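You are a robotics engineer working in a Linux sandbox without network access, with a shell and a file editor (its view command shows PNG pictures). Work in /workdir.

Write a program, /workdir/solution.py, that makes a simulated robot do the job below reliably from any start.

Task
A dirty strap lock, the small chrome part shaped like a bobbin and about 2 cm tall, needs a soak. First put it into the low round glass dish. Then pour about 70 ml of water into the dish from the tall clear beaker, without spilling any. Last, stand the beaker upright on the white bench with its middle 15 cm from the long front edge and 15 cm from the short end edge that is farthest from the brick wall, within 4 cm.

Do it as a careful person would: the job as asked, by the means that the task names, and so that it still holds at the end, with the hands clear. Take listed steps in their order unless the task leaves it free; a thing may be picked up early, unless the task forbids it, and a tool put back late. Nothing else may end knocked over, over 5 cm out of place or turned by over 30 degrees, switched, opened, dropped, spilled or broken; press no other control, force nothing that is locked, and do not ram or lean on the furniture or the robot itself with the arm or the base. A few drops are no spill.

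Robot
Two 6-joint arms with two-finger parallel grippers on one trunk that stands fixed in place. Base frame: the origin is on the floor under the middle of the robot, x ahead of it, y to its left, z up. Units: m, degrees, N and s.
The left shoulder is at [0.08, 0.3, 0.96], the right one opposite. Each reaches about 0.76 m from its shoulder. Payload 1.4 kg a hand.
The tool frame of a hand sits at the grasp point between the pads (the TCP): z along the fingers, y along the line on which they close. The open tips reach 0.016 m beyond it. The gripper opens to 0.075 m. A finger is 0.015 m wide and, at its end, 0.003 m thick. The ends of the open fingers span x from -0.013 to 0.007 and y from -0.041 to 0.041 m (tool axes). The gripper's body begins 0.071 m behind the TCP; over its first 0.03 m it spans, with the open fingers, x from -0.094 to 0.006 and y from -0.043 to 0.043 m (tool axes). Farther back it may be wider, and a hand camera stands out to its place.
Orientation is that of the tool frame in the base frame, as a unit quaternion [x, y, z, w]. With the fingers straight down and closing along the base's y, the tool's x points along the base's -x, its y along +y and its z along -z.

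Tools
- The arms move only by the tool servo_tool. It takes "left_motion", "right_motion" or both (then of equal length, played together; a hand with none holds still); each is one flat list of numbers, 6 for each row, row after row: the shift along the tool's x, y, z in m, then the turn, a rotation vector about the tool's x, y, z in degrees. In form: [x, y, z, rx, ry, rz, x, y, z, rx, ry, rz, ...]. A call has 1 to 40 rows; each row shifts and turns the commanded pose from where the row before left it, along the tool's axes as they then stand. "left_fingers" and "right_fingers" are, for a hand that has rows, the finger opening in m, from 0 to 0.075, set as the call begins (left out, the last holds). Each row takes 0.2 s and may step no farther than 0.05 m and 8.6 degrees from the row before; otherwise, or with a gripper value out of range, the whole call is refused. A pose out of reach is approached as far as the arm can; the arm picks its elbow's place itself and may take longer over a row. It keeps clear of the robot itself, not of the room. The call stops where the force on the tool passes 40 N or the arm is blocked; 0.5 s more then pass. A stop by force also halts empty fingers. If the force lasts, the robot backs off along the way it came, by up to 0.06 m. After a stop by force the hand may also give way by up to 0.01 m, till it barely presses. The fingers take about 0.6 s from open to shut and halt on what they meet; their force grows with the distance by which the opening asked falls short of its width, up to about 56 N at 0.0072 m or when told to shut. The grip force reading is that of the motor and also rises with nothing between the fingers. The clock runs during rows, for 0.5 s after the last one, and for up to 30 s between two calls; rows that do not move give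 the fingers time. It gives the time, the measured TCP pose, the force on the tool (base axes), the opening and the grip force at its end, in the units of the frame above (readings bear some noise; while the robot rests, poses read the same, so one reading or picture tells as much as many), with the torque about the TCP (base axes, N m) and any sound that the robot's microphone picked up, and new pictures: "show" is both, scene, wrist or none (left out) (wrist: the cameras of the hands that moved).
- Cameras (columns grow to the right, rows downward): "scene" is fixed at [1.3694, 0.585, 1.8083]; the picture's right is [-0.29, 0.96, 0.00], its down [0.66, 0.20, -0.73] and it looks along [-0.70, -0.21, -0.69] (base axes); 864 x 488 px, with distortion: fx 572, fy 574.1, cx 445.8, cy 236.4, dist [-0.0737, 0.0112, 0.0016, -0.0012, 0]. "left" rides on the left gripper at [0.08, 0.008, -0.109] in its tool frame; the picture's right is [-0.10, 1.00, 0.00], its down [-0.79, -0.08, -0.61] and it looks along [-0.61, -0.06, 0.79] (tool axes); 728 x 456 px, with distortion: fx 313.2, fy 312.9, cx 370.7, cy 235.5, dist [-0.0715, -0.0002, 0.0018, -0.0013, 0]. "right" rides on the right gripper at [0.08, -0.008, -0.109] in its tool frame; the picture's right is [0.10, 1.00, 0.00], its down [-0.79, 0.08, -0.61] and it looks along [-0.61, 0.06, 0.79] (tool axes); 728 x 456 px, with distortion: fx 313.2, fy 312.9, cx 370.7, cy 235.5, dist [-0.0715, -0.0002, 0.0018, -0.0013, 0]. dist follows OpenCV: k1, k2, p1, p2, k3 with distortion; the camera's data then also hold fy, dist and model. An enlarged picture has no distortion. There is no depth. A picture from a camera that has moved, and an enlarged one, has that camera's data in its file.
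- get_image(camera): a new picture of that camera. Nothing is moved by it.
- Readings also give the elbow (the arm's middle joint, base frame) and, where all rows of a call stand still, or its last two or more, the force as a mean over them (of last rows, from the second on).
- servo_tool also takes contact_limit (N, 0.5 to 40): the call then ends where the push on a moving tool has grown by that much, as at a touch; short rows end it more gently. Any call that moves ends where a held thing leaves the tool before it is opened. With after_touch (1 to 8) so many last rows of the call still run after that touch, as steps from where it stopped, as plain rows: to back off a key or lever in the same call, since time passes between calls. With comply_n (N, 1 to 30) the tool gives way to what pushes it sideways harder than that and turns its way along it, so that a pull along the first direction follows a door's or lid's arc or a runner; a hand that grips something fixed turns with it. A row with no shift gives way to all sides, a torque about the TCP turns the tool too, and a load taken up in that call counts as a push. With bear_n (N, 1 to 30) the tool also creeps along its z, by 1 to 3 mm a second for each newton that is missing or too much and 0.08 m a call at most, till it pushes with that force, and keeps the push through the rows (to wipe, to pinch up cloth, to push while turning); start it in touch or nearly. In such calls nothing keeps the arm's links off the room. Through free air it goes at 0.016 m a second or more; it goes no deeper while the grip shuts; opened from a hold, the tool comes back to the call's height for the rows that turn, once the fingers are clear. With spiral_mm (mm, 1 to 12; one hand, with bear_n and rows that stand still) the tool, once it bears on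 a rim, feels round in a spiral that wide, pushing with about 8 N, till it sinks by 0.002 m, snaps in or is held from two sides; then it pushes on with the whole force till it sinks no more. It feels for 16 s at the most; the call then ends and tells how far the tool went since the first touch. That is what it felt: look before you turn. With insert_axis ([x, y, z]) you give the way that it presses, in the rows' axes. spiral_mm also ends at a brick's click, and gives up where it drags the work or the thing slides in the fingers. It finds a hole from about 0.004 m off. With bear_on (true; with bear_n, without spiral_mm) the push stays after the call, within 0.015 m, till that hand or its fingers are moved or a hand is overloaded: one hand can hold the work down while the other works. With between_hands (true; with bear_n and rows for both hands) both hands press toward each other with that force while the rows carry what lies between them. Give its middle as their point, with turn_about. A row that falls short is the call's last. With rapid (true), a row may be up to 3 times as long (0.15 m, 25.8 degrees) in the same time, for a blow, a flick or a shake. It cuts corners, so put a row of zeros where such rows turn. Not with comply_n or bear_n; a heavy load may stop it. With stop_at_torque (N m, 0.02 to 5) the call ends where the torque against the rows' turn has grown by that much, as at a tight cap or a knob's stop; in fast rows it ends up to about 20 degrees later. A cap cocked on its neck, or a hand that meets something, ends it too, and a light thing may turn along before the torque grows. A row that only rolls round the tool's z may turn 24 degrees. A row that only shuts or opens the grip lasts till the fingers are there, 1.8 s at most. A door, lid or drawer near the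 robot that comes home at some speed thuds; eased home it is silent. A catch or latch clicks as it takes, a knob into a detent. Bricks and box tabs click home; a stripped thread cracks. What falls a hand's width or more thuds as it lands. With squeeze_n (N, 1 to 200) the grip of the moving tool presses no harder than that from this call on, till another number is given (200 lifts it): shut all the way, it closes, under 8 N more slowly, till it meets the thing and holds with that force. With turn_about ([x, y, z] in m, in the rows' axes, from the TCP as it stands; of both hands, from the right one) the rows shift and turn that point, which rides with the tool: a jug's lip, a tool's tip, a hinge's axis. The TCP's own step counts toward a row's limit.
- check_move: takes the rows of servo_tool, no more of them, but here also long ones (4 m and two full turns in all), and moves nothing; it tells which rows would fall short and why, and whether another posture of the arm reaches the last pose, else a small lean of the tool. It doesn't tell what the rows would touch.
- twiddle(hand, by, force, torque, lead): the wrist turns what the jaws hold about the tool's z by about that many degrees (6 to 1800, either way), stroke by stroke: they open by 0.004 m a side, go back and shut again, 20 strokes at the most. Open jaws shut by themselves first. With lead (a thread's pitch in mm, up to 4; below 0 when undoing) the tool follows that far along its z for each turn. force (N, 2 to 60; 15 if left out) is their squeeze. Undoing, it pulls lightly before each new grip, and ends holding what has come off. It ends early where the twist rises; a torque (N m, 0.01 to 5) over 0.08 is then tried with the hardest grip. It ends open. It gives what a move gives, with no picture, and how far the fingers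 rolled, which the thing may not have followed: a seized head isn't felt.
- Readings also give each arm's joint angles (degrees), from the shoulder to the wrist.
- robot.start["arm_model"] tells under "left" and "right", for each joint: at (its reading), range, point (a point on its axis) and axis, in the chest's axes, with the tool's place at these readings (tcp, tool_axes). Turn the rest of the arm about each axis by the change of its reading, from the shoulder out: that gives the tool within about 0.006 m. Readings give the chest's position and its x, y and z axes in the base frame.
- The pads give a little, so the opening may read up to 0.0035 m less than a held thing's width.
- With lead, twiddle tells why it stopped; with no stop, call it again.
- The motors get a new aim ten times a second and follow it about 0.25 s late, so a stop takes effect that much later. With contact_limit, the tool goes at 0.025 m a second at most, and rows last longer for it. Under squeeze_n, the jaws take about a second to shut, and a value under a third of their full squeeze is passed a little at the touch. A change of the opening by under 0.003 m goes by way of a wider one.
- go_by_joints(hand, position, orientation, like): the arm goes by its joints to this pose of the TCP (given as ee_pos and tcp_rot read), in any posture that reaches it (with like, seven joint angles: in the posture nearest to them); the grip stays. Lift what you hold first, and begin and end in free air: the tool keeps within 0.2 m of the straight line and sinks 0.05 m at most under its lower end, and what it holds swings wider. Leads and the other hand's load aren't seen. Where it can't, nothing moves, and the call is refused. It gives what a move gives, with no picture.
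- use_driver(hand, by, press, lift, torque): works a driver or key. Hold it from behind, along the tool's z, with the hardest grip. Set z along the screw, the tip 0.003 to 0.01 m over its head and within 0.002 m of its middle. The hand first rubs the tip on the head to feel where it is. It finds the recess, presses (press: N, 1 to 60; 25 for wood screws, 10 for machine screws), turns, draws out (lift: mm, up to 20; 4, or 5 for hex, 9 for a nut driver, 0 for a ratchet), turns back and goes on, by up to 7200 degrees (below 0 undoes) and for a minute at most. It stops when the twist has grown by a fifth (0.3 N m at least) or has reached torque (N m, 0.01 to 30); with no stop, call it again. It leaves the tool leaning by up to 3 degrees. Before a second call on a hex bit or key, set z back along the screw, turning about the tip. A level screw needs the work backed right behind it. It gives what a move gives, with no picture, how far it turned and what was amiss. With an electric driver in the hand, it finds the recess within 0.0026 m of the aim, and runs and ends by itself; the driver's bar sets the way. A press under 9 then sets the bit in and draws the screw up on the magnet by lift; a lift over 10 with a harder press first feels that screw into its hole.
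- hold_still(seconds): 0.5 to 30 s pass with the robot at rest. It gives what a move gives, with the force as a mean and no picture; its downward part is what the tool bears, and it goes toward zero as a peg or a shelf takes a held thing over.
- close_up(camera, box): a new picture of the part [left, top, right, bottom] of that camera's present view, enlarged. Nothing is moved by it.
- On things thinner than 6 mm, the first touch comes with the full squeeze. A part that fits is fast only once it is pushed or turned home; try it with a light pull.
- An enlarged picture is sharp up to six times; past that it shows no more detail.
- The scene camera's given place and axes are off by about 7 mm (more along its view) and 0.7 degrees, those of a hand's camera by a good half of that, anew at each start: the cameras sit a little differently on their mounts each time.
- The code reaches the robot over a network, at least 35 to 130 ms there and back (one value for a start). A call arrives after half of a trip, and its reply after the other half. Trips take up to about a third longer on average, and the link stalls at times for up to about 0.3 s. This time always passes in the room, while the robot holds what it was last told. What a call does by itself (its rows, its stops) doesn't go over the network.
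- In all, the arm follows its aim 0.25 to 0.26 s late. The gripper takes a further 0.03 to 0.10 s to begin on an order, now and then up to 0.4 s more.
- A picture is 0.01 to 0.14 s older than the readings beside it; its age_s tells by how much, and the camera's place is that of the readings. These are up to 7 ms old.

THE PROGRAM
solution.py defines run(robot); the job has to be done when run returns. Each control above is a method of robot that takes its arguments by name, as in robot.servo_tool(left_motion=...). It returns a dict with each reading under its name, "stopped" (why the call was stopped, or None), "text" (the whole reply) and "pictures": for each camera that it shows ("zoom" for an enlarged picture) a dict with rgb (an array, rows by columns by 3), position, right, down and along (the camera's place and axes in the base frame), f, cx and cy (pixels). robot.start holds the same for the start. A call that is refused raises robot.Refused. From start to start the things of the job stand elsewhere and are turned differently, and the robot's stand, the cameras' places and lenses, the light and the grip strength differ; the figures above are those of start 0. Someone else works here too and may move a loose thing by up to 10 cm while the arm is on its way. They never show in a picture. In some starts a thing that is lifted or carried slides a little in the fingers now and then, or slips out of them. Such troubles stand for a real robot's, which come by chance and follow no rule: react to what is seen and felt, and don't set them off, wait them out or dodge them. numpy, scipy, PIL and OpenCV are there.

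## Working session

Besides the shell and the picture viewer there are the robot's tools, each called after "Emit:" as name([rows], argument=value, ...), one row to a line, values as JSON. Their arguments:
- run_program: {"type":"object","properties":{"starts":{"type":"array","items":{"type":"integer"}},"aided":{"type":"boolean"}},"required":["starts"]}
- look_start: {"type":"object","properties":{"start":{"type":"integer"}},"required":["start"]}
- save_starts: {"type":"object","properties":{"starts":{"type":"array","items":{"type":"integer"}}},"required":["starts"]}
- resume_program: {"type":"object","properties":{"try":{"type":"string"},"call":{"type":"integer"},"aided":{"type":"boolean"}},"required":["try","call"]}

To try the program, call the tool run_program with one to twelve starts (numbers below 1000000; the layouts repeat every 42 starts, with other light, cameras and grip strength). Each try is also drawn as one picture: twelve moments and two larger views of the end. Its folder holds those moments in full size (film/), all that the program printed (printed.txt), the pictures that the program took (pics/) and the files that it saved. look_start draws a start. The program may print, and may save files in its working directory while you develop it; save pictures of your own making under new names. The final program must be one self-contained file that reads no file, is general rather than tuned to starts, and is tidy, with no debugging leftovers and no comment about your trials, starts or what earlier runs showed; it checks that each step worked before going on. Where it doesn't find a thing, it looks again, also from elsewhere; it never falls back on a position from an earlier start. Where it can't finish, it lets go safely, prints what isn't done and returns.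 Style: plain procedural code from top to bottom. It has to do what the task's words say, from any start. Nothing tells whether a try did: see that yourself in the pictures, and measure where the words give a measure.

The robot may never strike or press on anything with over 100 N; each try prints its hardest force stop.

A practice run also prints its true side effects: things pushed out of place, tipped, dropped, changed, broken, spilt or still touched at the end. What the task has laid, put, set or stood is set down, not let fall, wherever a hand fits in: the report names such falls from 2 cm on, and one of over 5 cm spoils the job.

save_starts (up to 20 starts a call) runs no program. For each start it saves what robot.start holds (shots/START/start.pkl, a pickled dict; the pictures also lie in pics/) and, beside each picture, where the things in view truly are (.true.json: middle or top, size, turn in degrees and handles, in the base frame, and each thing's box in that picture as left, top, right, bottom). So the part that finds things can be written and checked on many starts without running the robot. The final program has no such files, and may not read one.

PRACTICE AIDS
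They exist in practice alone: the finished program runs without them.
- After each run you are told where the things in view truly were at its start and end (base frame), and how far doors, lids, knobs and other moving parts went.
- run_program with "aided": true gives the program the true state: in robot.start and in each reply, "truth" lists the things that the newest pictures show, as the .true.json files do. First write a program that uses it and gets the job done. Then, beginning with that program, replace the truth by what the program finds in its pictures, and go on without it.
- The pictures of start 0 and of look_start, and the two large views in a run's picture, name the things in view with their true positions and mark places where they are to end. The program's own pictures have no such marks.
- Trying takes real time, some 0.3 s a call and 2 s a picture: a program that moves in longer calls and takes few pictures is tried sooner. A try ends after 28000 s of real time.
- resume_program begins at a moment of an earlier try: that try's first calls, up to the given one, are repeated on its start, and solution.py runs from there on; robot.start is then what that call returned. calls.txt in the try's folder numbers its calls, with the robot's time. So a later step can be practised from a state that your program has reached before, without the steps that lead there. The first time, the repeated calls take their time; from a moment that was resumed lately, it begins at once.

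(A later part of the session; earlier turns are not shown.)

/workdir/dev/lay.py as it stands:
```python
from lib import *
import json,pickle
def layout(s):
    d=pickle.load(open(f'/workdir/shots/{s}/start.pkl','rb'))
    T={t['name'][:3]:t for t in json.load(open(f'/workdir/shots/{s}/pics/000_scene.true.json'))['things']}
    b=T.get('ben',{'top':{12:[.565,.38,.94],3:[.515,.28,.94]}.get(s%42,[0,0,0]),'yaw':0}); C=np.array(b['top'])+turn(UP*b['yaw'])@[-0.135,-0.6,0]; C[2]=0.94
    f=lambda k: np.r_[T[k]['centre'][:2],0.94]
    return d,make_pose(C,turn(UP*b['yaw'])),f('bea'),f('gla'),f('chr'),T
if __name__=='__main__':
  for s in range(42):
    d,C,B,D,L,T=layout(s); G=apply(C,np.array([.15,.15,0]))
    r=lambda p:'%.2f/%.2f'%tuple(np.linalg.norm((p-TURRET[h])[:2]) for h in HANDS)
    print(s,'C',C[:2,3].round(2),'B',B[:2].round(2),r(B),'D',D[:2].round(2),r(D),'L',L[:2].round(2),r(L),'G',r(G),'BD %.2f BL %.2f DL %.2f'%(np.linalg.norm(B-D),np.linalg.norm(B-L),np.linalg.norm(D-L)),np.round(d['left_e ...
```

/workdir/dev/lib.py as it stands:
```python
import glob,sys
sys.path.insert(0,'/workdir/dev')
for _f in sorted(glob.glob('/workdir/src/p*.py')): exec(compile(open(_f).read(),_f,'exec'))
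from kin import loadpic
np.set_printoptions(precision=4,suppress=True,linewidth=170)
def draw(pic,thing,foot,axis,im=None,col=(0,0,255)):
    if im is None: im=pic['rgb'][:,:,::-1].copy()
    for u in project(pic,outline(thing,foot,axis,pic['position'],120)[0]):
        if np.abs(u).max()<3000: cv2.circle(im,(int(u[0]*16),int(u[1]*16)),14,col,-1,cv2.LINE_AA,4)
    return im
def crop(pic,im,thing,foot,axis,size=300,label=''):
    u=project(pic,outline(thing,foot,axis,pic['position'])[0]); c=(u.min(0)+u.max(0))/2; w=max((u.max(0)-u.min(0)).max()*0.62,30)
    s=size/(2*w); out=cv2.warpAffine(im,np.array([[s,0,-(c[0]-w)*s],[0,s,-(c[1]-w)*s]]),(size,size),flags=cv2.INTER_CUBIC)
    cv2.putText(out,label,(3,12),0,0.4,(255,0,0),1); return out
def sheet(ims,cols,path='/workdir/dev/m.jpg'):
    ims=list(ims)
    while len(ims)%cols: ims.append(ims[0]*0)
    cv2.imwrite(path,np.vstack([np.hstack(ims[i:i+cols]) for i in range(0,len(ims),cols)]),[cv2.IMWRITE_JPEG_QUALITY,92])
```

```bash
cd /workdir/runs && for s in 188 179; do echo == $s; ls 029_start$s; grep -n "pour " 029_start$s/log.txt | head -3; awk '/ pour /{f=1} f' 029_start$s/log.txt | cut -c1-190 | head -90; done
```

```text
== 188
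calls.txt
film
film.png
fits
fits0.jpg
fits1.jpg
log.txt
pics
printed.txt
solution.py
trace.txt
87:154.1 pour -21.165404662112152 -40.0
154.1 pour -21.165404662112152 -40.0
154.1 route right [0.  0.4] 0.4 [[58, 2, 102], [55, -1, 102], [54, -3, 102], [52, -6, 102], [52, -8, 103]]
157.9 #39 right beaker 0.48/0.65 d [ 0.7 -0.2 -0.2] lean 0.7
157.9   grip [-2.5  0.8 64.6] [0.2 0.7 0. ]
161.5 #40 right beaker 0.43/0.66 d [0.3 0.8 0. ] lean 1.4
161.5   grip [-2.5  0.  64.6] [-0.6  0.2  0. ]
162.8 route left [0.  0.3] 0.3 [[32, 38, 109], [32, 33, 110], [32, 27, 111], [32, 22, 113], [31, 20, 115]]
165.4 #41 left dish 0.31/0.52 NO d [ -1.8 -40.1  -8.1] lean 2.6
165.4 #42 scene beaker 0.37/0.46 NO d [ 18.2 -17.4  -4.3] lean 0.6
165.4   shift right [-5.9  2.3 10.6] twist [0.4 2.3 0.3]
165.4 TILT cmd 1.0 est 1.1 lag [0.1 0.6 1.7]
171.6 #43 right beaker 0.61/0.66 d [ 0.9 -0.6  0.4] lean 37.3
171.6   grip [-3.3 -0.1 63.6] [ 0.4 -0.9 -0. ]
171.6 #44 scene beaker 0.51/0.47 d [-3.1 -1.   1.8] lean 36.6
171.6   shift right [-3.4  4.2 10.3] twist [0.1 1.4 0.8]
171.6 TILT cmd 36.8 est 37.0 lag [-0.  -0.6  0.8]
177.5 #45 right beaker 0.63/0.63 d [-1.7  0.2  0.2] lean 52.5
177.5   grip [-1.8  0.4 64.2] [0.  0.1 0. ]
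177.5 #46 scene beaker 0.34/0.50 NO d [ 10.3 -14.6 -25.5] lean 51.4
177.5   shift right [-3.4  4.2 10.3] twist [0.1 1.4 0.8]
177.5 TILT cmd 52.4 est 52.5 lag [-1.   1.  -1.6]
177.5 #47 scene dish 0.37/0.27 NO d [ 1.  -1.7 -2.4] lean 0.0
189.4 RETRY the dish is not seen under the beaker
190.8 route left [0.3 0. ] 0.3 [[32, 22, 116], [32, 25, 114], [32, 28, 113], [32, 34, 111], [32, 41, 110]]
193.4 #48 scene dish 0.52/0.44 d [-1.7  3.   3.4] lean 0.3
193.4 route left [0.  0.2] 0.2 [[32, 41, 110], [33, 35, 111], [32, 29, 112], [32, 25, 114], [32, 22, 116]]
196.4 #49 left dish 0.35/0.52 NO d [ -7.7 -50.9  -9.6] lean 1.1
196.4 route left [0.2 0. ] 0.2 [[32, 22, 116], [32, 25, 114], [33, 28, 113], [33, 34, 111], [32, 41, 110]]
199.8 guesses [[0.58, -0.16], [0.52, -0.26], [0.72, -0.27], [0.44, -0.26], [0.79, -0.17], [0.79, -0.15], [0.39, -0.11], [0.9, 0.02]]
199.8 #50 scene dish 0.52/0.44 d [ 1.2 -0.8  0.7] lean 0.2
199.8 #51 scene dish 0.34/0.46 NO d [  3.8  -3.9 -11.6] lean 0.1
199.8 #52 scene dish 0.32/1.00 NO d [-2.7  0.3  6.1] lean 0.3
199.8 #53 scene dish 0.32/0.48 NO d [-1.7  6.7  5. ] lean 0.4
199.8 #54 scene dish 0.23/1.00 NO d [-2.7 -5.9  5.4] lean 0.1
199.8 #55 scene dish 0.23/1.00 NO d [-9.  -8.2 21.1] lean 0.1
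199.8 #56 scene dish 0.22/0.59 NO d [-0.8 -0.5  3.5] lean 0.3
199.8 #57 scene dish 0.26/1.00 NO d [ 4.9 -1.3 -5.3] lean 0.1
199.8 route left [0.  0.2] 0.2 [[32, 41, 110], [33, 35, 111], [32, 29, 112], [32, 25, 114], [32, 22, 116]]
205.8 #58 left dish 0.36/0.52 d [-11.9 -44.5  -6.8] lean 1.7
205.8 route left [0.2 0. ] 0.2 [[32, 22, 116], [32, 25, 114], [33, 28, 113], [33, 34, 111], [32, 41, 110]]
209.2 route left [0.  0.2] 0.2 [[32, 41, 110], [33, 35, 111], [32, 29, 112], [32, 25, 114], [32, 22, 116]]
211.8 #59 left dish 0.35/0.53 d [-12.6 -45.   -5.3] lean 1.7
211.8 route left [0.2 0. ] 0.2 [[32, 22, 116], [32, 25, 114], [33, 28, 113], [33, 34, 111], [32, 41, 110]]
215.2 route left [0.  0.1] 0.1 [[32, 41, 110], [35, 32, 109], [37, 26, 109], [39, 19, 109], [40, 17, 110]]
218.2 guesses [[0.94, -0.1], [0.91, -0.3], [0.79, -0.12], [0.53, -0.22], [1.17, 0.42], [0.76, -0.04], [0.72, -0.09], [1.32, 0.29]]
218.2 #60 left dish 0.52/1.00 d [11.6  2.1 -2. ] lean 4.8
218.2 #61 left dish 0.44/0.81 d [-4.3 -1.4 11.9] lean 3.4
218.2 #62 left dish 0.47/1.00 d [ 22.8 -19.8  -6.5] lean 1.3
218.2 #63 left dish 0.41/0.70 d [ 7.6 -5.8 -4.1] lean 7.2
218.2 #64 left dish 0.39/1.00 d [ -0.9 -11.5   6.1] lean 5.0
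218.2 #65 left dish 0.42/1.00 d [ 15.1 -54.6  11. ] lean 4.7
218.2 #66 left dish 0.43/1.00 d [46.2 -7.  12.4] lean 1.7
218.2 #67 left dish 0.50/0.50 d [31.  -8.2 11.7] lean 2.7
218.2 route left [0.1 0.2] 0.2 [[40, 17, 110], [39, 18, 110], [38, 21, 110], [37, 25, 112], [34, 30, 116]]
225.8 #68 left dish 0.53/0.86 d [-21.2  17.7  -1.1] lean 2.2
225.8 route left [0.2 0. ] 0.2 [[34, 30, 116], [34, 32, 114], [33, 35, 113], [33, 37, 111], [32, 41, 110]]
228.7 choose beaker 8806269997.1 right [-1.8  0.4 64.2] 28 [51.8 -7.8 94. ]
230.3 route right [0.2 0. ] 0.2 [[52, -8, 103], [52, -8, 103], [51, -8, 103], [51, -8, 102], [51, -8, 102]]
245.6 route right [0. 0.] 0.0 [[40, -14, 107], [38, -20, 107], [36, -27, 108], [33, -33, 109], [31, -39, 110]]
== 179
calls.txt
film
film.png
fits
fits0.jpg
fits1.jpg
log.txt
pics
printed.txt
solution.py
trace.txt
86:147.5 pour -24.559984397827243 -39.99999999999999
147.5 pour -24.559984397827243 -39.99999999999999
147.5 route right [0.  0.8] 0.8 [[52, 11, 102], [52, 8, 102], [53, 4, 102], [52, 1, 102], [51, -1, 103]]
151.6 #39 right beaker 0.54/0.56 d [-2.1 -0.1  0.2] lean 0.6
151.6   grip [ 1.5 -0.1 64.8] [-0.   0.1  0. ]
155.9 #40 right beaker 0.58/0.57 d [ 1.  -0.2 -0.5] lean 1.1
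155.9   grip [ 0.7 -0.3 65.3] [-0.4  0.8  0. ]
155.9 route left [0.  0.4] 0.4 [[24, 49, 109], [29, 39, 110], [31, 32, 110], [32, 24, 112], [32, 21, 115]]
160.1 #41 left dish 0.27/0.26 NO d [ 19.9   5.5 -13.1] lean 2.5
160.1 #42 scene beaker 0.52/0.41 d [-3.2  3.7 13.1] lean 1.3
160.1   shift right [-14.   20.8  10.5] twist [ 2.1  2.9 -2. ]
160.1 TILT cmd 0.7 est 1.0 lag [-0.4  2.2  1. ]
166.3 #43 right beaker 0.68/0.57 d [-0.8 -0.3  1. ] lean 37.8
166.3   grip [ 1.6 -0.1 64.6] [ 0.5 -1.2 -0. ]
166.3 #44 scene beaker 0.33/0.46 NO d [-1.1 -5.4  3. ] lean 39.6
166.3   shift right [-14.   20.8  10.5] twist [ 2.1  2.9 -2. ]
166.3 TILT cmd 37.5 est 37.8 lag [ 0.8  0.  -1.3]
169.7 #45 right beaker 0.71/0.57 d [ 0.4  0.2 -0.7] lean 52.0
169.7   grip [ 1. -0. 65.] [-0.2  0.7  0. ]
169.7 #46 scene beaker 0.55/0.68 d [-3.1 -0.9 -2.8] lean 50.0
169.7   shift right [-10.4  20.1  12. ] twist [ 2.2  1.8 -2.3]
169.7 TILT cmd 51.2 est 51.0 lag [ 0.8 -0.4 -1.7]
169.7 #47 scene dish 0.45/0.32 NO d [ 0.8  0.4 -0. ] lean 0.1
182.1 RETRY the dish is not seen under the beaker
183.4 route left [0.4 0. ] 0.4 [[32, 21, 116], [32, 24, 114], [32, 28, 112], [27, 41, 109], [24, 49, 110]]
187.2 #48 scene dish 0.37/0.31 d [ 2.5 -3.2 -2.3] lean 0.1
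187.2 route left [0.  0.3] 0.3 [[24, 49, 110], [28, 38, 110], [30, 33, 111], [32, 25, 113], [32, 21, 116]]
191.1 #49 left dish 0.24/0.20 NO d [ 39.9  32.4 -14.5] lean 2.5
191.1 route left [0.3 0. ] 0.3 [[32, 21, 116], [32, 22, 115], [29, 34, 110], [27, 42, 109], [24, 49, 110]]
195.8 guesses [[0.83, 0.06], [0.64, -0.26], [0.82, -0.18], [0.58, -0.4], [0.57, -0.1], [0.7, -0.17], [0.73, 0.19], [0.76, 0.0]]
195.8 #50 scene dish 0.39/1.00 d [-1.   6.6  3. ] lean 0.1
195.8 #51 scene dish 0.38/0.40 d [ 2.2 -3.  -3. ] lean 0.6
195.8 #52 scene dish 0.32/1.00 NO d [-2.7  3.9  3.5] lean 0.1
195.8 #53 scene dish 0.29/0.45 NO d [ 3.  -0.8  0.9] lean 0.5
195.8 #54 scene dish 0.38/0.31 d [ 0.7 -0.9 -2.3] lean 0.1
195.8 #55 scene dish 0.24/1.00 NO d [ 7.3 -3.  -6.8] lean 0.2
195.8 #56 scene dish 0.26/1.00 NO d [-5.9  1.7  3.5] lean 0.1
195.8 #57 scene dish 0.20/1.00 NO d [-12.2  -5.3   1.2] lean 0.2
195.8 route left [0.  0.3] 0.3 [[24, 49, 110], [29, 41, 111], [31, 36, 113], [33, 31, 115], [33, 30, 116]]
201.9 #58 left dish 0.48/0.78 d [-34.7   9.4  23.2] lean 4.4
201.9 route left [0.3 0. ] 0.3 [[33, 30, 116], [33, 31, 116], [32, 34, 114], [30, 40, 112], [24, 49, 110]]
205.7 route left [0.  0.3] 0.3 [[24, 49, 110], [28, 39, 110], [30, 32, 111], [31, 23, 113], [31, 18, 116]]
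209.7 #59 left dish 0.18/0.60 NO d [-36.  -47.1  16. ] lean 1.7
209.7 route left [0.3 0. ] 0.3 [[31, 18, 116], [31, 20, 115], [29, 33, 109], [27, 40, 109], [24, 49, 110]]
214.6 route left [0.  0.3] 0.3 [[24, 49, 110], [28, 38, 110], [30, 33, 111], [31, 25, 113], [32, 21, 116]]
218.5 #60 left dish 0.23/0.22 NO d [32.2 39.6 -9.6] lean 1.7
218.5 route left [0.3 0. ] 0.3 [[32, 21, 116], [32, 22, 115], [29, 34, 110], [27, 42, 109], [24, 49, 110]]
223.0 route left [0.  0.3] 0.3 [[24, 49, 110], [28, 38, 110], [30, 33, 111], [31, 25, 113], [32, 21, 116]]
226.6 #61 left dish 0.22/0.20 NO d [ 40.9  32.6 -13.4] lean 0.7
226.6 route left [0.3 0. ] 0.3 [[32, 21, 116], [32, 22, 115], [29, 34, 110], [27, 42, 109], [24, 49, 110]]
231.1 route left [0.  0.1] 0.1 [[24, 49, 110], [30, 37, 109], [34, 29, 108], [38, 19, 108], [40, 14, 110]]
234.9 !! left hand out of reach, approached as far as the arm can: row 16 (row 16: the arm would meet the other arm; short by 0.012 m and 4.0 degrees)
234.9 RETRY the left arm stopped short (out of reach)
236.3 route left [0. 0.] 0.0 [[38, 19, 108], [35, 26, 108], [32, 34, 108], [28, 42, 108], [24, 49, 110]]
240.2 #62 scene dish 0.37/0.31 d [ 1.2 -0.7 -0.6] lean 0.1
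240.2 route left [0.  0.3] 0.3 [[24, 49, 110], [28, 38, 110], [30, 33, 111], [31, 25, 113], [32, 21, 116]]
244.2 #63 left dish 0.23/0.18 NO d [ 49.8  24.1 -22.1] lean 1.5
244.2 route left [0.3 0. ] 0.3 [[32, 21, 116], [32, 22, 115], [29, 34, 110], [27, 42, 109], [24, 49, 110]]
248.8 guesses [[0.83, 0.06], [0.63, -0.25], [0.82, -0.18], [0.58, -0.39], [0.57, -0.1], [0.7, -0.17], [0.73, 0.19], [0.79, -0.02]]
248.8 #64 scene dish 0.39/1.00 d [1.9 2.5 0.4] lean 0.1
248.8 #65 scene dish 0.39/0.40 d [ 5.9 -9.9 -5.3] lean 0.5
248.8 #66 scene dish 0.32/1.00 NO d [0.1 0.4 1.4] lean 0.0
248.8 #67 scene dish 0.30/0.45 NO d [1.8 1.7 3.5] lean 0.2
248.8 #68 scene dish 0.38/0.31 d [ 0.3 -0.2 -1.8] lean 0.1
248.8 #69 scene dish 0.24/1.00 NO d [ 6.6 -1.6 -6. ] lean 0.1
248.8 #70 scene dish 0.27/1.00 NO d [-3.9 -2.   0.3] lean 0.2
248.8 #71 scene dish 0.23/1.00 NO d [-0.8 -1.1  4.1] lean 0.1
248.8 route left [0.  0.3] 0.3 [[24, 49, 110], [29, 40, 111], [31, 36, 113], [33, 31, 115], [33, 30, 116]]
254.8 #72 left dish 0.49/0.76 d [-9.7 -9.1 10.9] lean 4.5
254.8 route left [0.3 0. ] 0.3 [[33, 30, 116], [33, 31, 116], [32, 34, 114], [30, 40, 112], [24, 49, 110]]
258.6 choose beaker 2331.2 right [ 1. -0. 65.] 29 [52.4 -1.2 94. ]
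260.2 route right [0.7 0. ] 0.7 [[51, -1, 103], [51, -1, 103], [52, -1, 103], [52, -1, 102], [52, -1, 102]]
276.6 route right [0. 0.] 0.0 [[42, -8, 107], [40, -15, 107], [37, -24, 108], [34, -32, 109], [31, -41, 110]]
```

View /workdir/runs/029_start188/film.png

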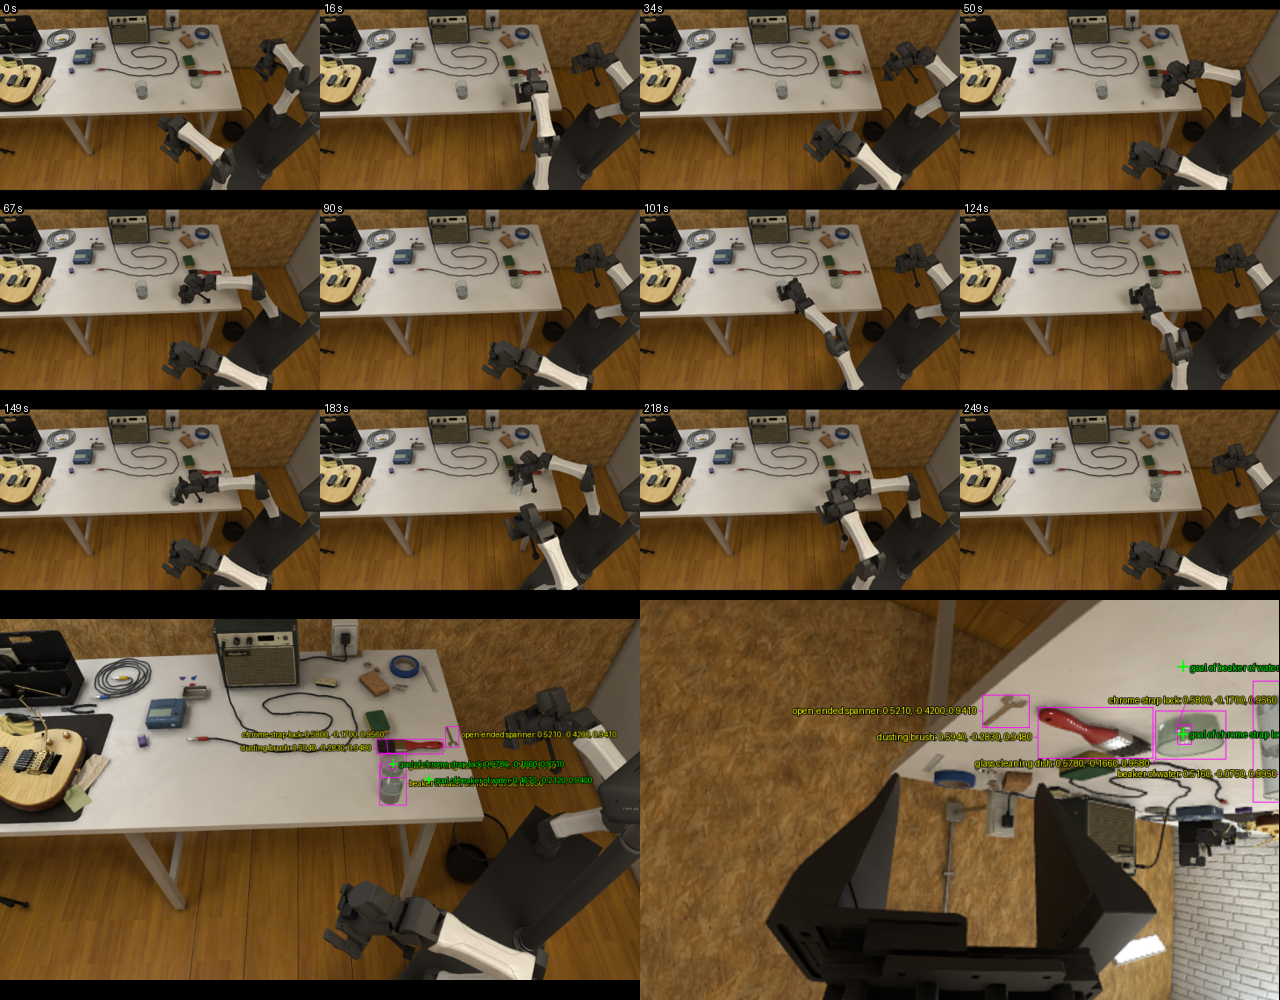

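```bash
cd /workdir/dev && cat raw.py show.py && python raw.py 3 560 029_start188:41,42,46,47,48,68 029_start179:41,42,44,47,48,72
```

```text
# raw.py cols width run:n,n   whole pictures of saved fits
from show import *
ims=[]; W=int(sys.argv[2])
for a in sys.argv[3:]:
    r,ns=a.split(':')
    for n in ns.split(','):
        d=loadfit(f'/workdir/runs/{r}/fits/{int(n):03d}.pkl'); im=cv2.resize(d['picture']['rgb'][:,:,::-1],(W,int(W*0.58)),interpolation=cv2.INTER_AREA)
        if d['camera']!='scene': im=im[::-1,::-1].copy()
        cv2.putText(im,f"{r[9:]}:{n}",(3,14),0,0.5,(0,0,255),1); ims.append(im)
sheet(ims,int(sys.argv[1]))
# show.py cols size run:n,n ...   draws saved fits
from lib import *
def loadfit(f):
    d=pickle.load(open(f,'rb')); p=d['picture']; p['rgb']=cv2.imdecode(p['rgb'],1); H,W=p['rgb'].shape[:2]
    p['hidden']=np.unpackbits(p['hidden'])[:H*W].reshape(H,W)>0; d['thing']={t['name']:t for t in THINGS}[d['name']]; return d
def tile(d,size,label):
    p=d['picture']; im=crop(p,p['rgb'][:,:,::-1].copy(),d['thing'],d['foot'],d['axis'],size)
    u=project(p,outline(d['thing'],d['foot'],d['axis'],p['position'])[0]); c=(u.min(0)+u.max(0))/2; w=max(np.ptp(u,axis=0).max()*0.62,30)
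    for q in (u[::4]-c+w)*size/(2*w): cv2.circle(im,(int(q[0]*16),int(q[1]*16)),14,(0,0,255),-1,cv2.LINE_AA,4)
    if d['camera']!='scene': im=im[::-1,::-1].copy()
    cv2.putText(im,label,(3,14),0,0.5,(255,0,0),1); return im
if __name__=='__main__':
    ims=[]
    for a in sys.argv[3:]:
        r,ns=a.split(':')
        for n in ns.split(','):
            d=loadfit(f'/workdir/runs/{r}/fits/{int(n):03d}.pkl'); ims.append(tile(d,int(sys.argv[2]),f"{r[9:]}:{n} {d['score']:.2f}"))
    sheet(ims,int(sys.argv[1]))
```

View /workdir/dev/m.jpg

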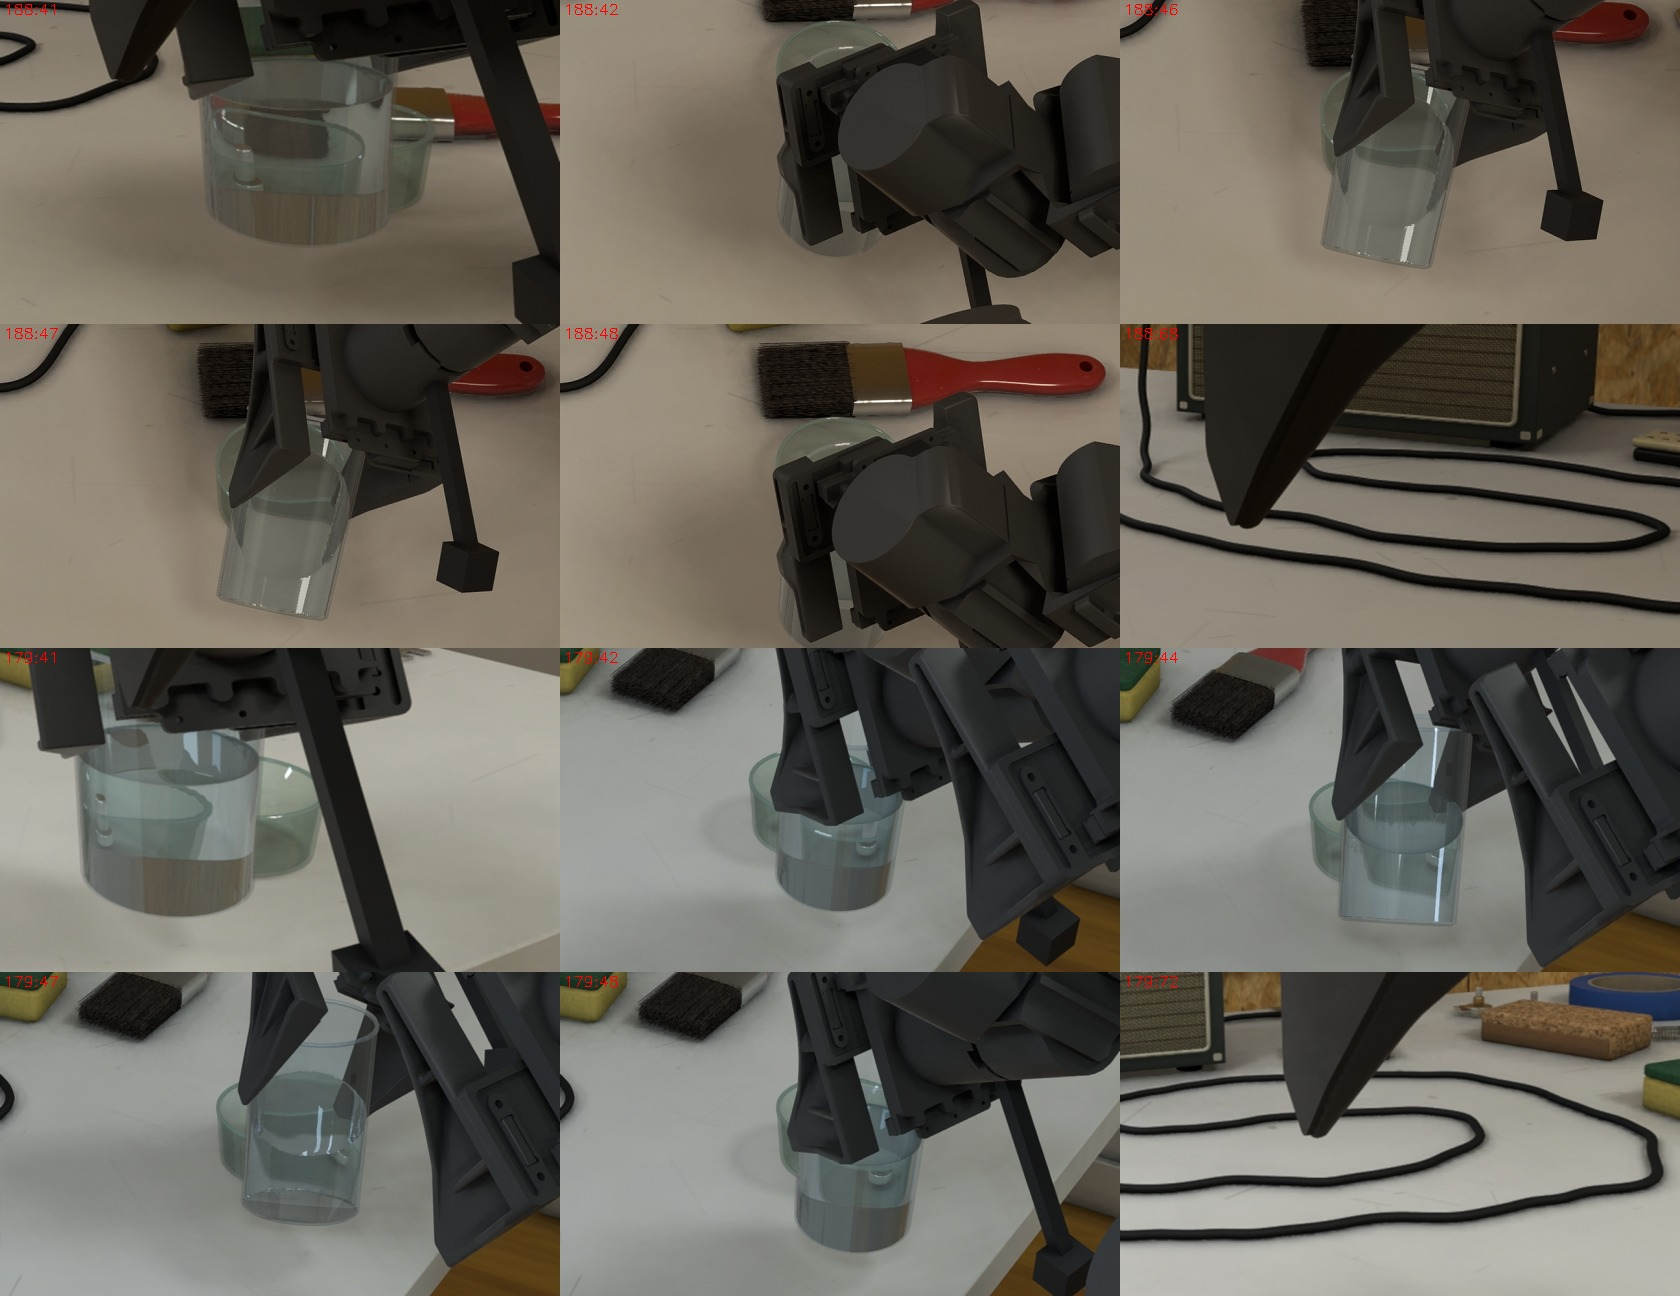

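```bash
cd /workdir/dev && cat t8.py; cat lib.py; cd ../runs; grep -h -E "choose|^[0-9.]+ pour|aside" 029_start179/log.txt 029_start188/log.txt; for d in 02[3-9]_start*; do s=${d##*start}; echo -n "$d L$((s%42)) "; grep -h -B1 -E "^[0-9.]+ pour" $d/log.txt | awk '/choose/{printf "%s %s ", $4,$5} / pour /{printf "f=%.0f a=%.0f | ", $3,$4}'; echo; done | sort -k2,2V
```

```text
# offline planning test with true places
import lib
from lay import *
import time
from multiprocessing import Pool
def one(s):
    d,C,B,D,L,T=layout(s); out=[str(s)]; t=time.time()
    def note(*a):
        if a[0]=='choose': out.append(f"{a[1][:1]}:{a[3][0]}{a[5]}({a[2]})"+('' if a[6] is None else '>%d,%d'%tuple(a[6][:2])))
        if a[0]=='route' and a[3]>max(2.5,1.2*a[2].max()): out.append(f'R{a[3]}')
    lib.note=note
    class R: start=d
    w={'scene':carried(d['pictures']['scene'],np.eye(4)),'arms':{h:new_arm(R,h) for h in HANDS},'bench':C,'goal':apply(C,BEAKER_PLACE),'lock in dish':False,'seen':{th['name']:(middle_of(th,p,UP),UP) for th,p in zip(THINGS,(B,D,L))}}
    def go(a,p,gap=0.075): route(w,a,p,gap); a['aim']=a['read']=p
    for a in w['arms'].values(): a['aim']=a['read']=parking(w,a)
    w['place']=goal_of(w); pa=place_aside(w)
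    if length(pa-B)>0.01: out.append('ASIDE %d,%d'%tuple(pa[:2]*100)); w['seen']['beaker']=(middle_of(BEAKER,pa,UP),UP)
    try:
      for th,ec in ((LOCK,dish_cost),(BEAKER,pour_cost),(BEAKER,place_cost)):
        for _ in range(4):
            if holder_of(w) is None:
                a,g,_=choose(w,th,ec); tg=reaching(w,a,th,g[None],place_of(w,th)[None])[1][0,0]
                go(a,backed(tg,*th['way'][0])); a.update(held=th,grip=g,aim=backed(tg,.007,CARRY_HEIGHT))
                n=len(out); a,_,relay=choose(w,th,ec,a); del out[n:]
            else: a,_,relay=choose(w,th,ec,holder_of(w))
            if relay is None and ec is dish_cost:
                c,p=reaching(w,a,DISH,grips_of(DISH),D[None]); out.append('d%d'%DISH['grips'][c.argmin()][0]); go(a,backed(p[c.argmin(),0],*DISH['way'][0]),0.012); a['held']=None; w['lock in dish']=True; go(a,parking(w,a),0.03); break
            if relay is None and ec is pour_cost:
                c,ways=best_pour(w,a,a['grip'][None]); f,wy=ways[0]; out.append('P%.0f,%.0f(%.1f)'%(f-azimuth_of(D-TURRET[a['hand']]),wy-f,c[0])); go(a,pouring(w,f,wy,[0])[0]@a['grip']); break
            sp=w['goal'] if relay is None else relay
            tg=reaching(w,a,th,a['grip'][None],sp[None])[1][0,0]; go(a,backed(tg,.004,CARRY_HEIGHT),th['open']); a['held']=None; w['seen'][th['name']]=(middle_of(th,sp,UP),UP)
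            a['aim']=backed(tg,*th['way'][0]); go(a,parking(w,a))
            if relay is None: break
        out.append('|')
    except (GiveUp,Retry) as e: out.append(str(e))
    return ' '.join(out)+' %.0fs'%(time.time()-t)
with Pool(2) as pool: print('\n'.join(pool.map(one,eval(sys.argv[1]),1)))
import glob,sys
sys.path.insert(0,'/workdir/dev')
for _f in sorted(glob.glob('/workdir/src/p*.py')): exec(compile(open(_f).read(),_f,'exec'))
from kin import loadpic
np.set_printoptions(precision=4,suppress=True,linewidth=170)
def draw(pic,thing,foot,axis,im=None,col=(0,0,255)):
    if im is None: im=pic['rgb'][:,:,::-1].copy()
    for u in project(pic,outline(thing,foot,axis,pic['position'],120)[0]):
        if np.abs(u).max()<3000: cv2.circle(im,(int(u[0]*16),int(u[1]*16)),14,col,-1,cv2.LINE_AA,4)
    return im
def crop(pic,im,thing,foot,axis,size=300,label=''):
    u=project(pic,outline(thing,foot,axis,pic['position'])[0]); c=(u.min(0)+u.max(0))/2; w=max((u.max(0)-u.min(0)).max()*0.62,30)
    s=size/(2*w); out=cv2.warpAffine(im,np.array([[s,0,-(c[0]-w)*s],[0,s,-(c[1]-w)*s]]),(size,size),flags=cv2.INTER_CUBIC)
    cv2.putText(out,label,(3,12),0,0.4,(255,0,0),1); return out
def sheet(ims,cols,path='/workdir/dev/m.jpg'):
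    ims=list(ims)
    while len(ims)%cols: ims.append(ims[0]*0)
    cv2.imwrite(path,np.vstack([np.hstack(ims[i:i+cols]) for i in range(0,len(ims),cols)]),[cv2.IMWRITE_JPEG_QUALITY,92])
44.4 aside 0.6 0.6 [60.7 19.  94. ]
44.4 choose strap lock 0.8 right [-6.   0.  22.5] 48 None
70.2 choose strap lock 0.4 right [-6.   0.  22.5] 48 None
93.8 choose beaker 5.9 left [-2.  0. 64.] 28 [52.6 11.3 94. ]
111.3 choose beaker 5.9 left [-2.2  0.3 64.4] 28 [52.6 11.3 94. ]
129.0 choose beaker 2.6 right [-2.  0. 64.] 28 None
147.5 choose beaker 4.3 right [-0.6  0.2 65. ] 28 None
147.5 pour -24.559984397827243 -39.99999999999999
258.6 choose beaker 2331.2 right [ 1. -0. 65.] 29 [52.4 -1.2 94. ]
39.1 aside 0.6 0.6 [77.1 12.9 94. ]
39.1 choose strap lock 0.8 right [-6.   0.  22.5] 48 None
70.1 choose strap lock 0.4 right [-6.   0.  22.5] 48 None
90.1 choose beaker 8.8 left [-4.  0. 86.] 14 [59.   2.5 94. ]
111.6 choose beaker 6.9 left [-5.2 -0.2 85.7] 14 [59.   2.5 94. ]
135.1 choose beaker 3.3 right [-2.  0. 64.] 28 None
154.1 choose beaker 3.6 right [-1.9  0.6 64.3] 28 None
154.1 pour -21.165404662112152 -40.0
228.7 choose beaker 8806269997.1 right [-1.8  0.4 64.2] 28 [51.8 -7.8 94. ]
023_start0 L0 7.8 left f=-37 a=-68 | 
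028_start126 L0 8.2 left f=-37 a=-68 | 
029_start169 L1 3.7 right f=62 a=40 | 
023_start2 L2 11.5 left f=-11 a=68 | 
028_start128 L2 12.8 left f=-12 a=68 | 
028_start129 L3 2.6 right f=65 a=40 | 
029_start171 L3 5.2 left f=-62 a=-55 | 
023_start4 L4 2.6 left f=-49 a=-40 | 
024_start4 L4 2.3 left f=-49 a=-40 | 
029_start172 L4 1.7 left f=-62 a=-40 | 
028_start131 L5 2.1 right f=51 a=40 | 
023_start6 L6 5.0 left f=-55 a=-55 | 
029_start174 L6 4.2 left f=-55 a=-55 | 
028_start133 L7 6.0 right f=44 a=68 | 
023_start8 L8 8.3 right f=10 a=-68 | 
028_start134 L8 8.0 right f=10 a=-68 | 
023_start9 L9 5.2 right f=43 a=55 | 5.7 right f=42 a=55 | 
024_start9 L9 5.2 right f=55 a=55 | 
029_start177 L9 5.3 right f=43 a=55 | 
028_start136 L10 5.7 left f=-54 a=-55 | 
023_start11 L11 4.1 right f=60 a=40 | 
029_start179 L11 4.3 right f=-25 a=-40 | 
023_start12 L12 4.5 left f=-50 a=-55 | 
024_start12 L12 4.3 left f=-50 a=-55 | 
029_start180 L12 5.0 left f=-50 a=-55 | 
028_start139 L13 6.6 left f=-58 a=-55 | 
023_start14 L14 5.7 right f=43 a=55 | 
025_start99 L15 5.3 left f=-60 a=-40 | 
029_start184 L16 3.9 left f=-52 a=-55 | 
025_start101 L17 5.6 left f=-27 a=-68 | 5.8 left f=-26 a=-68 | 
025_start102 L18 4.5 right f=41 a=55 | 
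025_start103 L19 5.4 left f=-33 a=-55 | 
023_start20 L20 6.9 left f=-54 a=-68 | 4.0 right f=-22 a=-40 | 
025_start104 L20 4.4 right f=-21 a=-40 | 
029_start188 L20 3.6 right f=-21 a=-40 | 
029_start189 L21 4.1 left f=-53 a=-40 | 4.6 left f=-53 a=-40 | 
028_start148 L22 5.6 right f=42 a=68 | 
025_start107 L23 6.0 right f=35 a=68 | 6.4 right f=36 a=68 | 
025_start108 L24 2.4 left f=-50 a=-40 | 
025_start109 L25 5.2 left f=-53 a=-55 | 
023_start26 L26 16.7 left f=-35 a=-68 | 
025_start110 L26 26.5 left f=-11 a=68 | 
028_start152 L26 
029_start194 L26 19.3 left f=-35 a=-68 | 
025_start111 L27 2.8 right f=67 a=40 | 
025_start112 L28 4.5 right f=60 a=40 | 
025_start113 L29 5.6 right f=49 a=55 | 
029_start198 L30 3.7 right f=74 a=40 | 
026_start115 L31 
027_start115 L31 
028_start157 L31 2.6 right f=67 a=40 | 2.5 right f=67 a=40 | 1.6 right f=67 a=40 | 
026_start116 L32 
027_start116 L32 4.0 left f=-51 a=-55 | 
023_start33 L33 10.7 right f=33 a=68 | 
028_start159 L33 8.9 right f=33 a=68 | 
026_start118 L34 2.3 right f=64 a=40 | 
027_start118 L34 4.1 right f=63 a=40 | 
026_start120 L36 4.4 right f=-8 a=-55 | 
026_start121 L37 4.2 left f=-64 a=-40 | 3.5 left f=-64 a=-40 | 
026_start122 L38 2.5 right f=55 a=40 | 
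027_start123 L39 5.3 left f=-43 a=-55 | 
027_start124 L40 5.3 left f=-36 a=-55 | 
027_start125 L41 6.5 left f=-31 a=-55 | 
```

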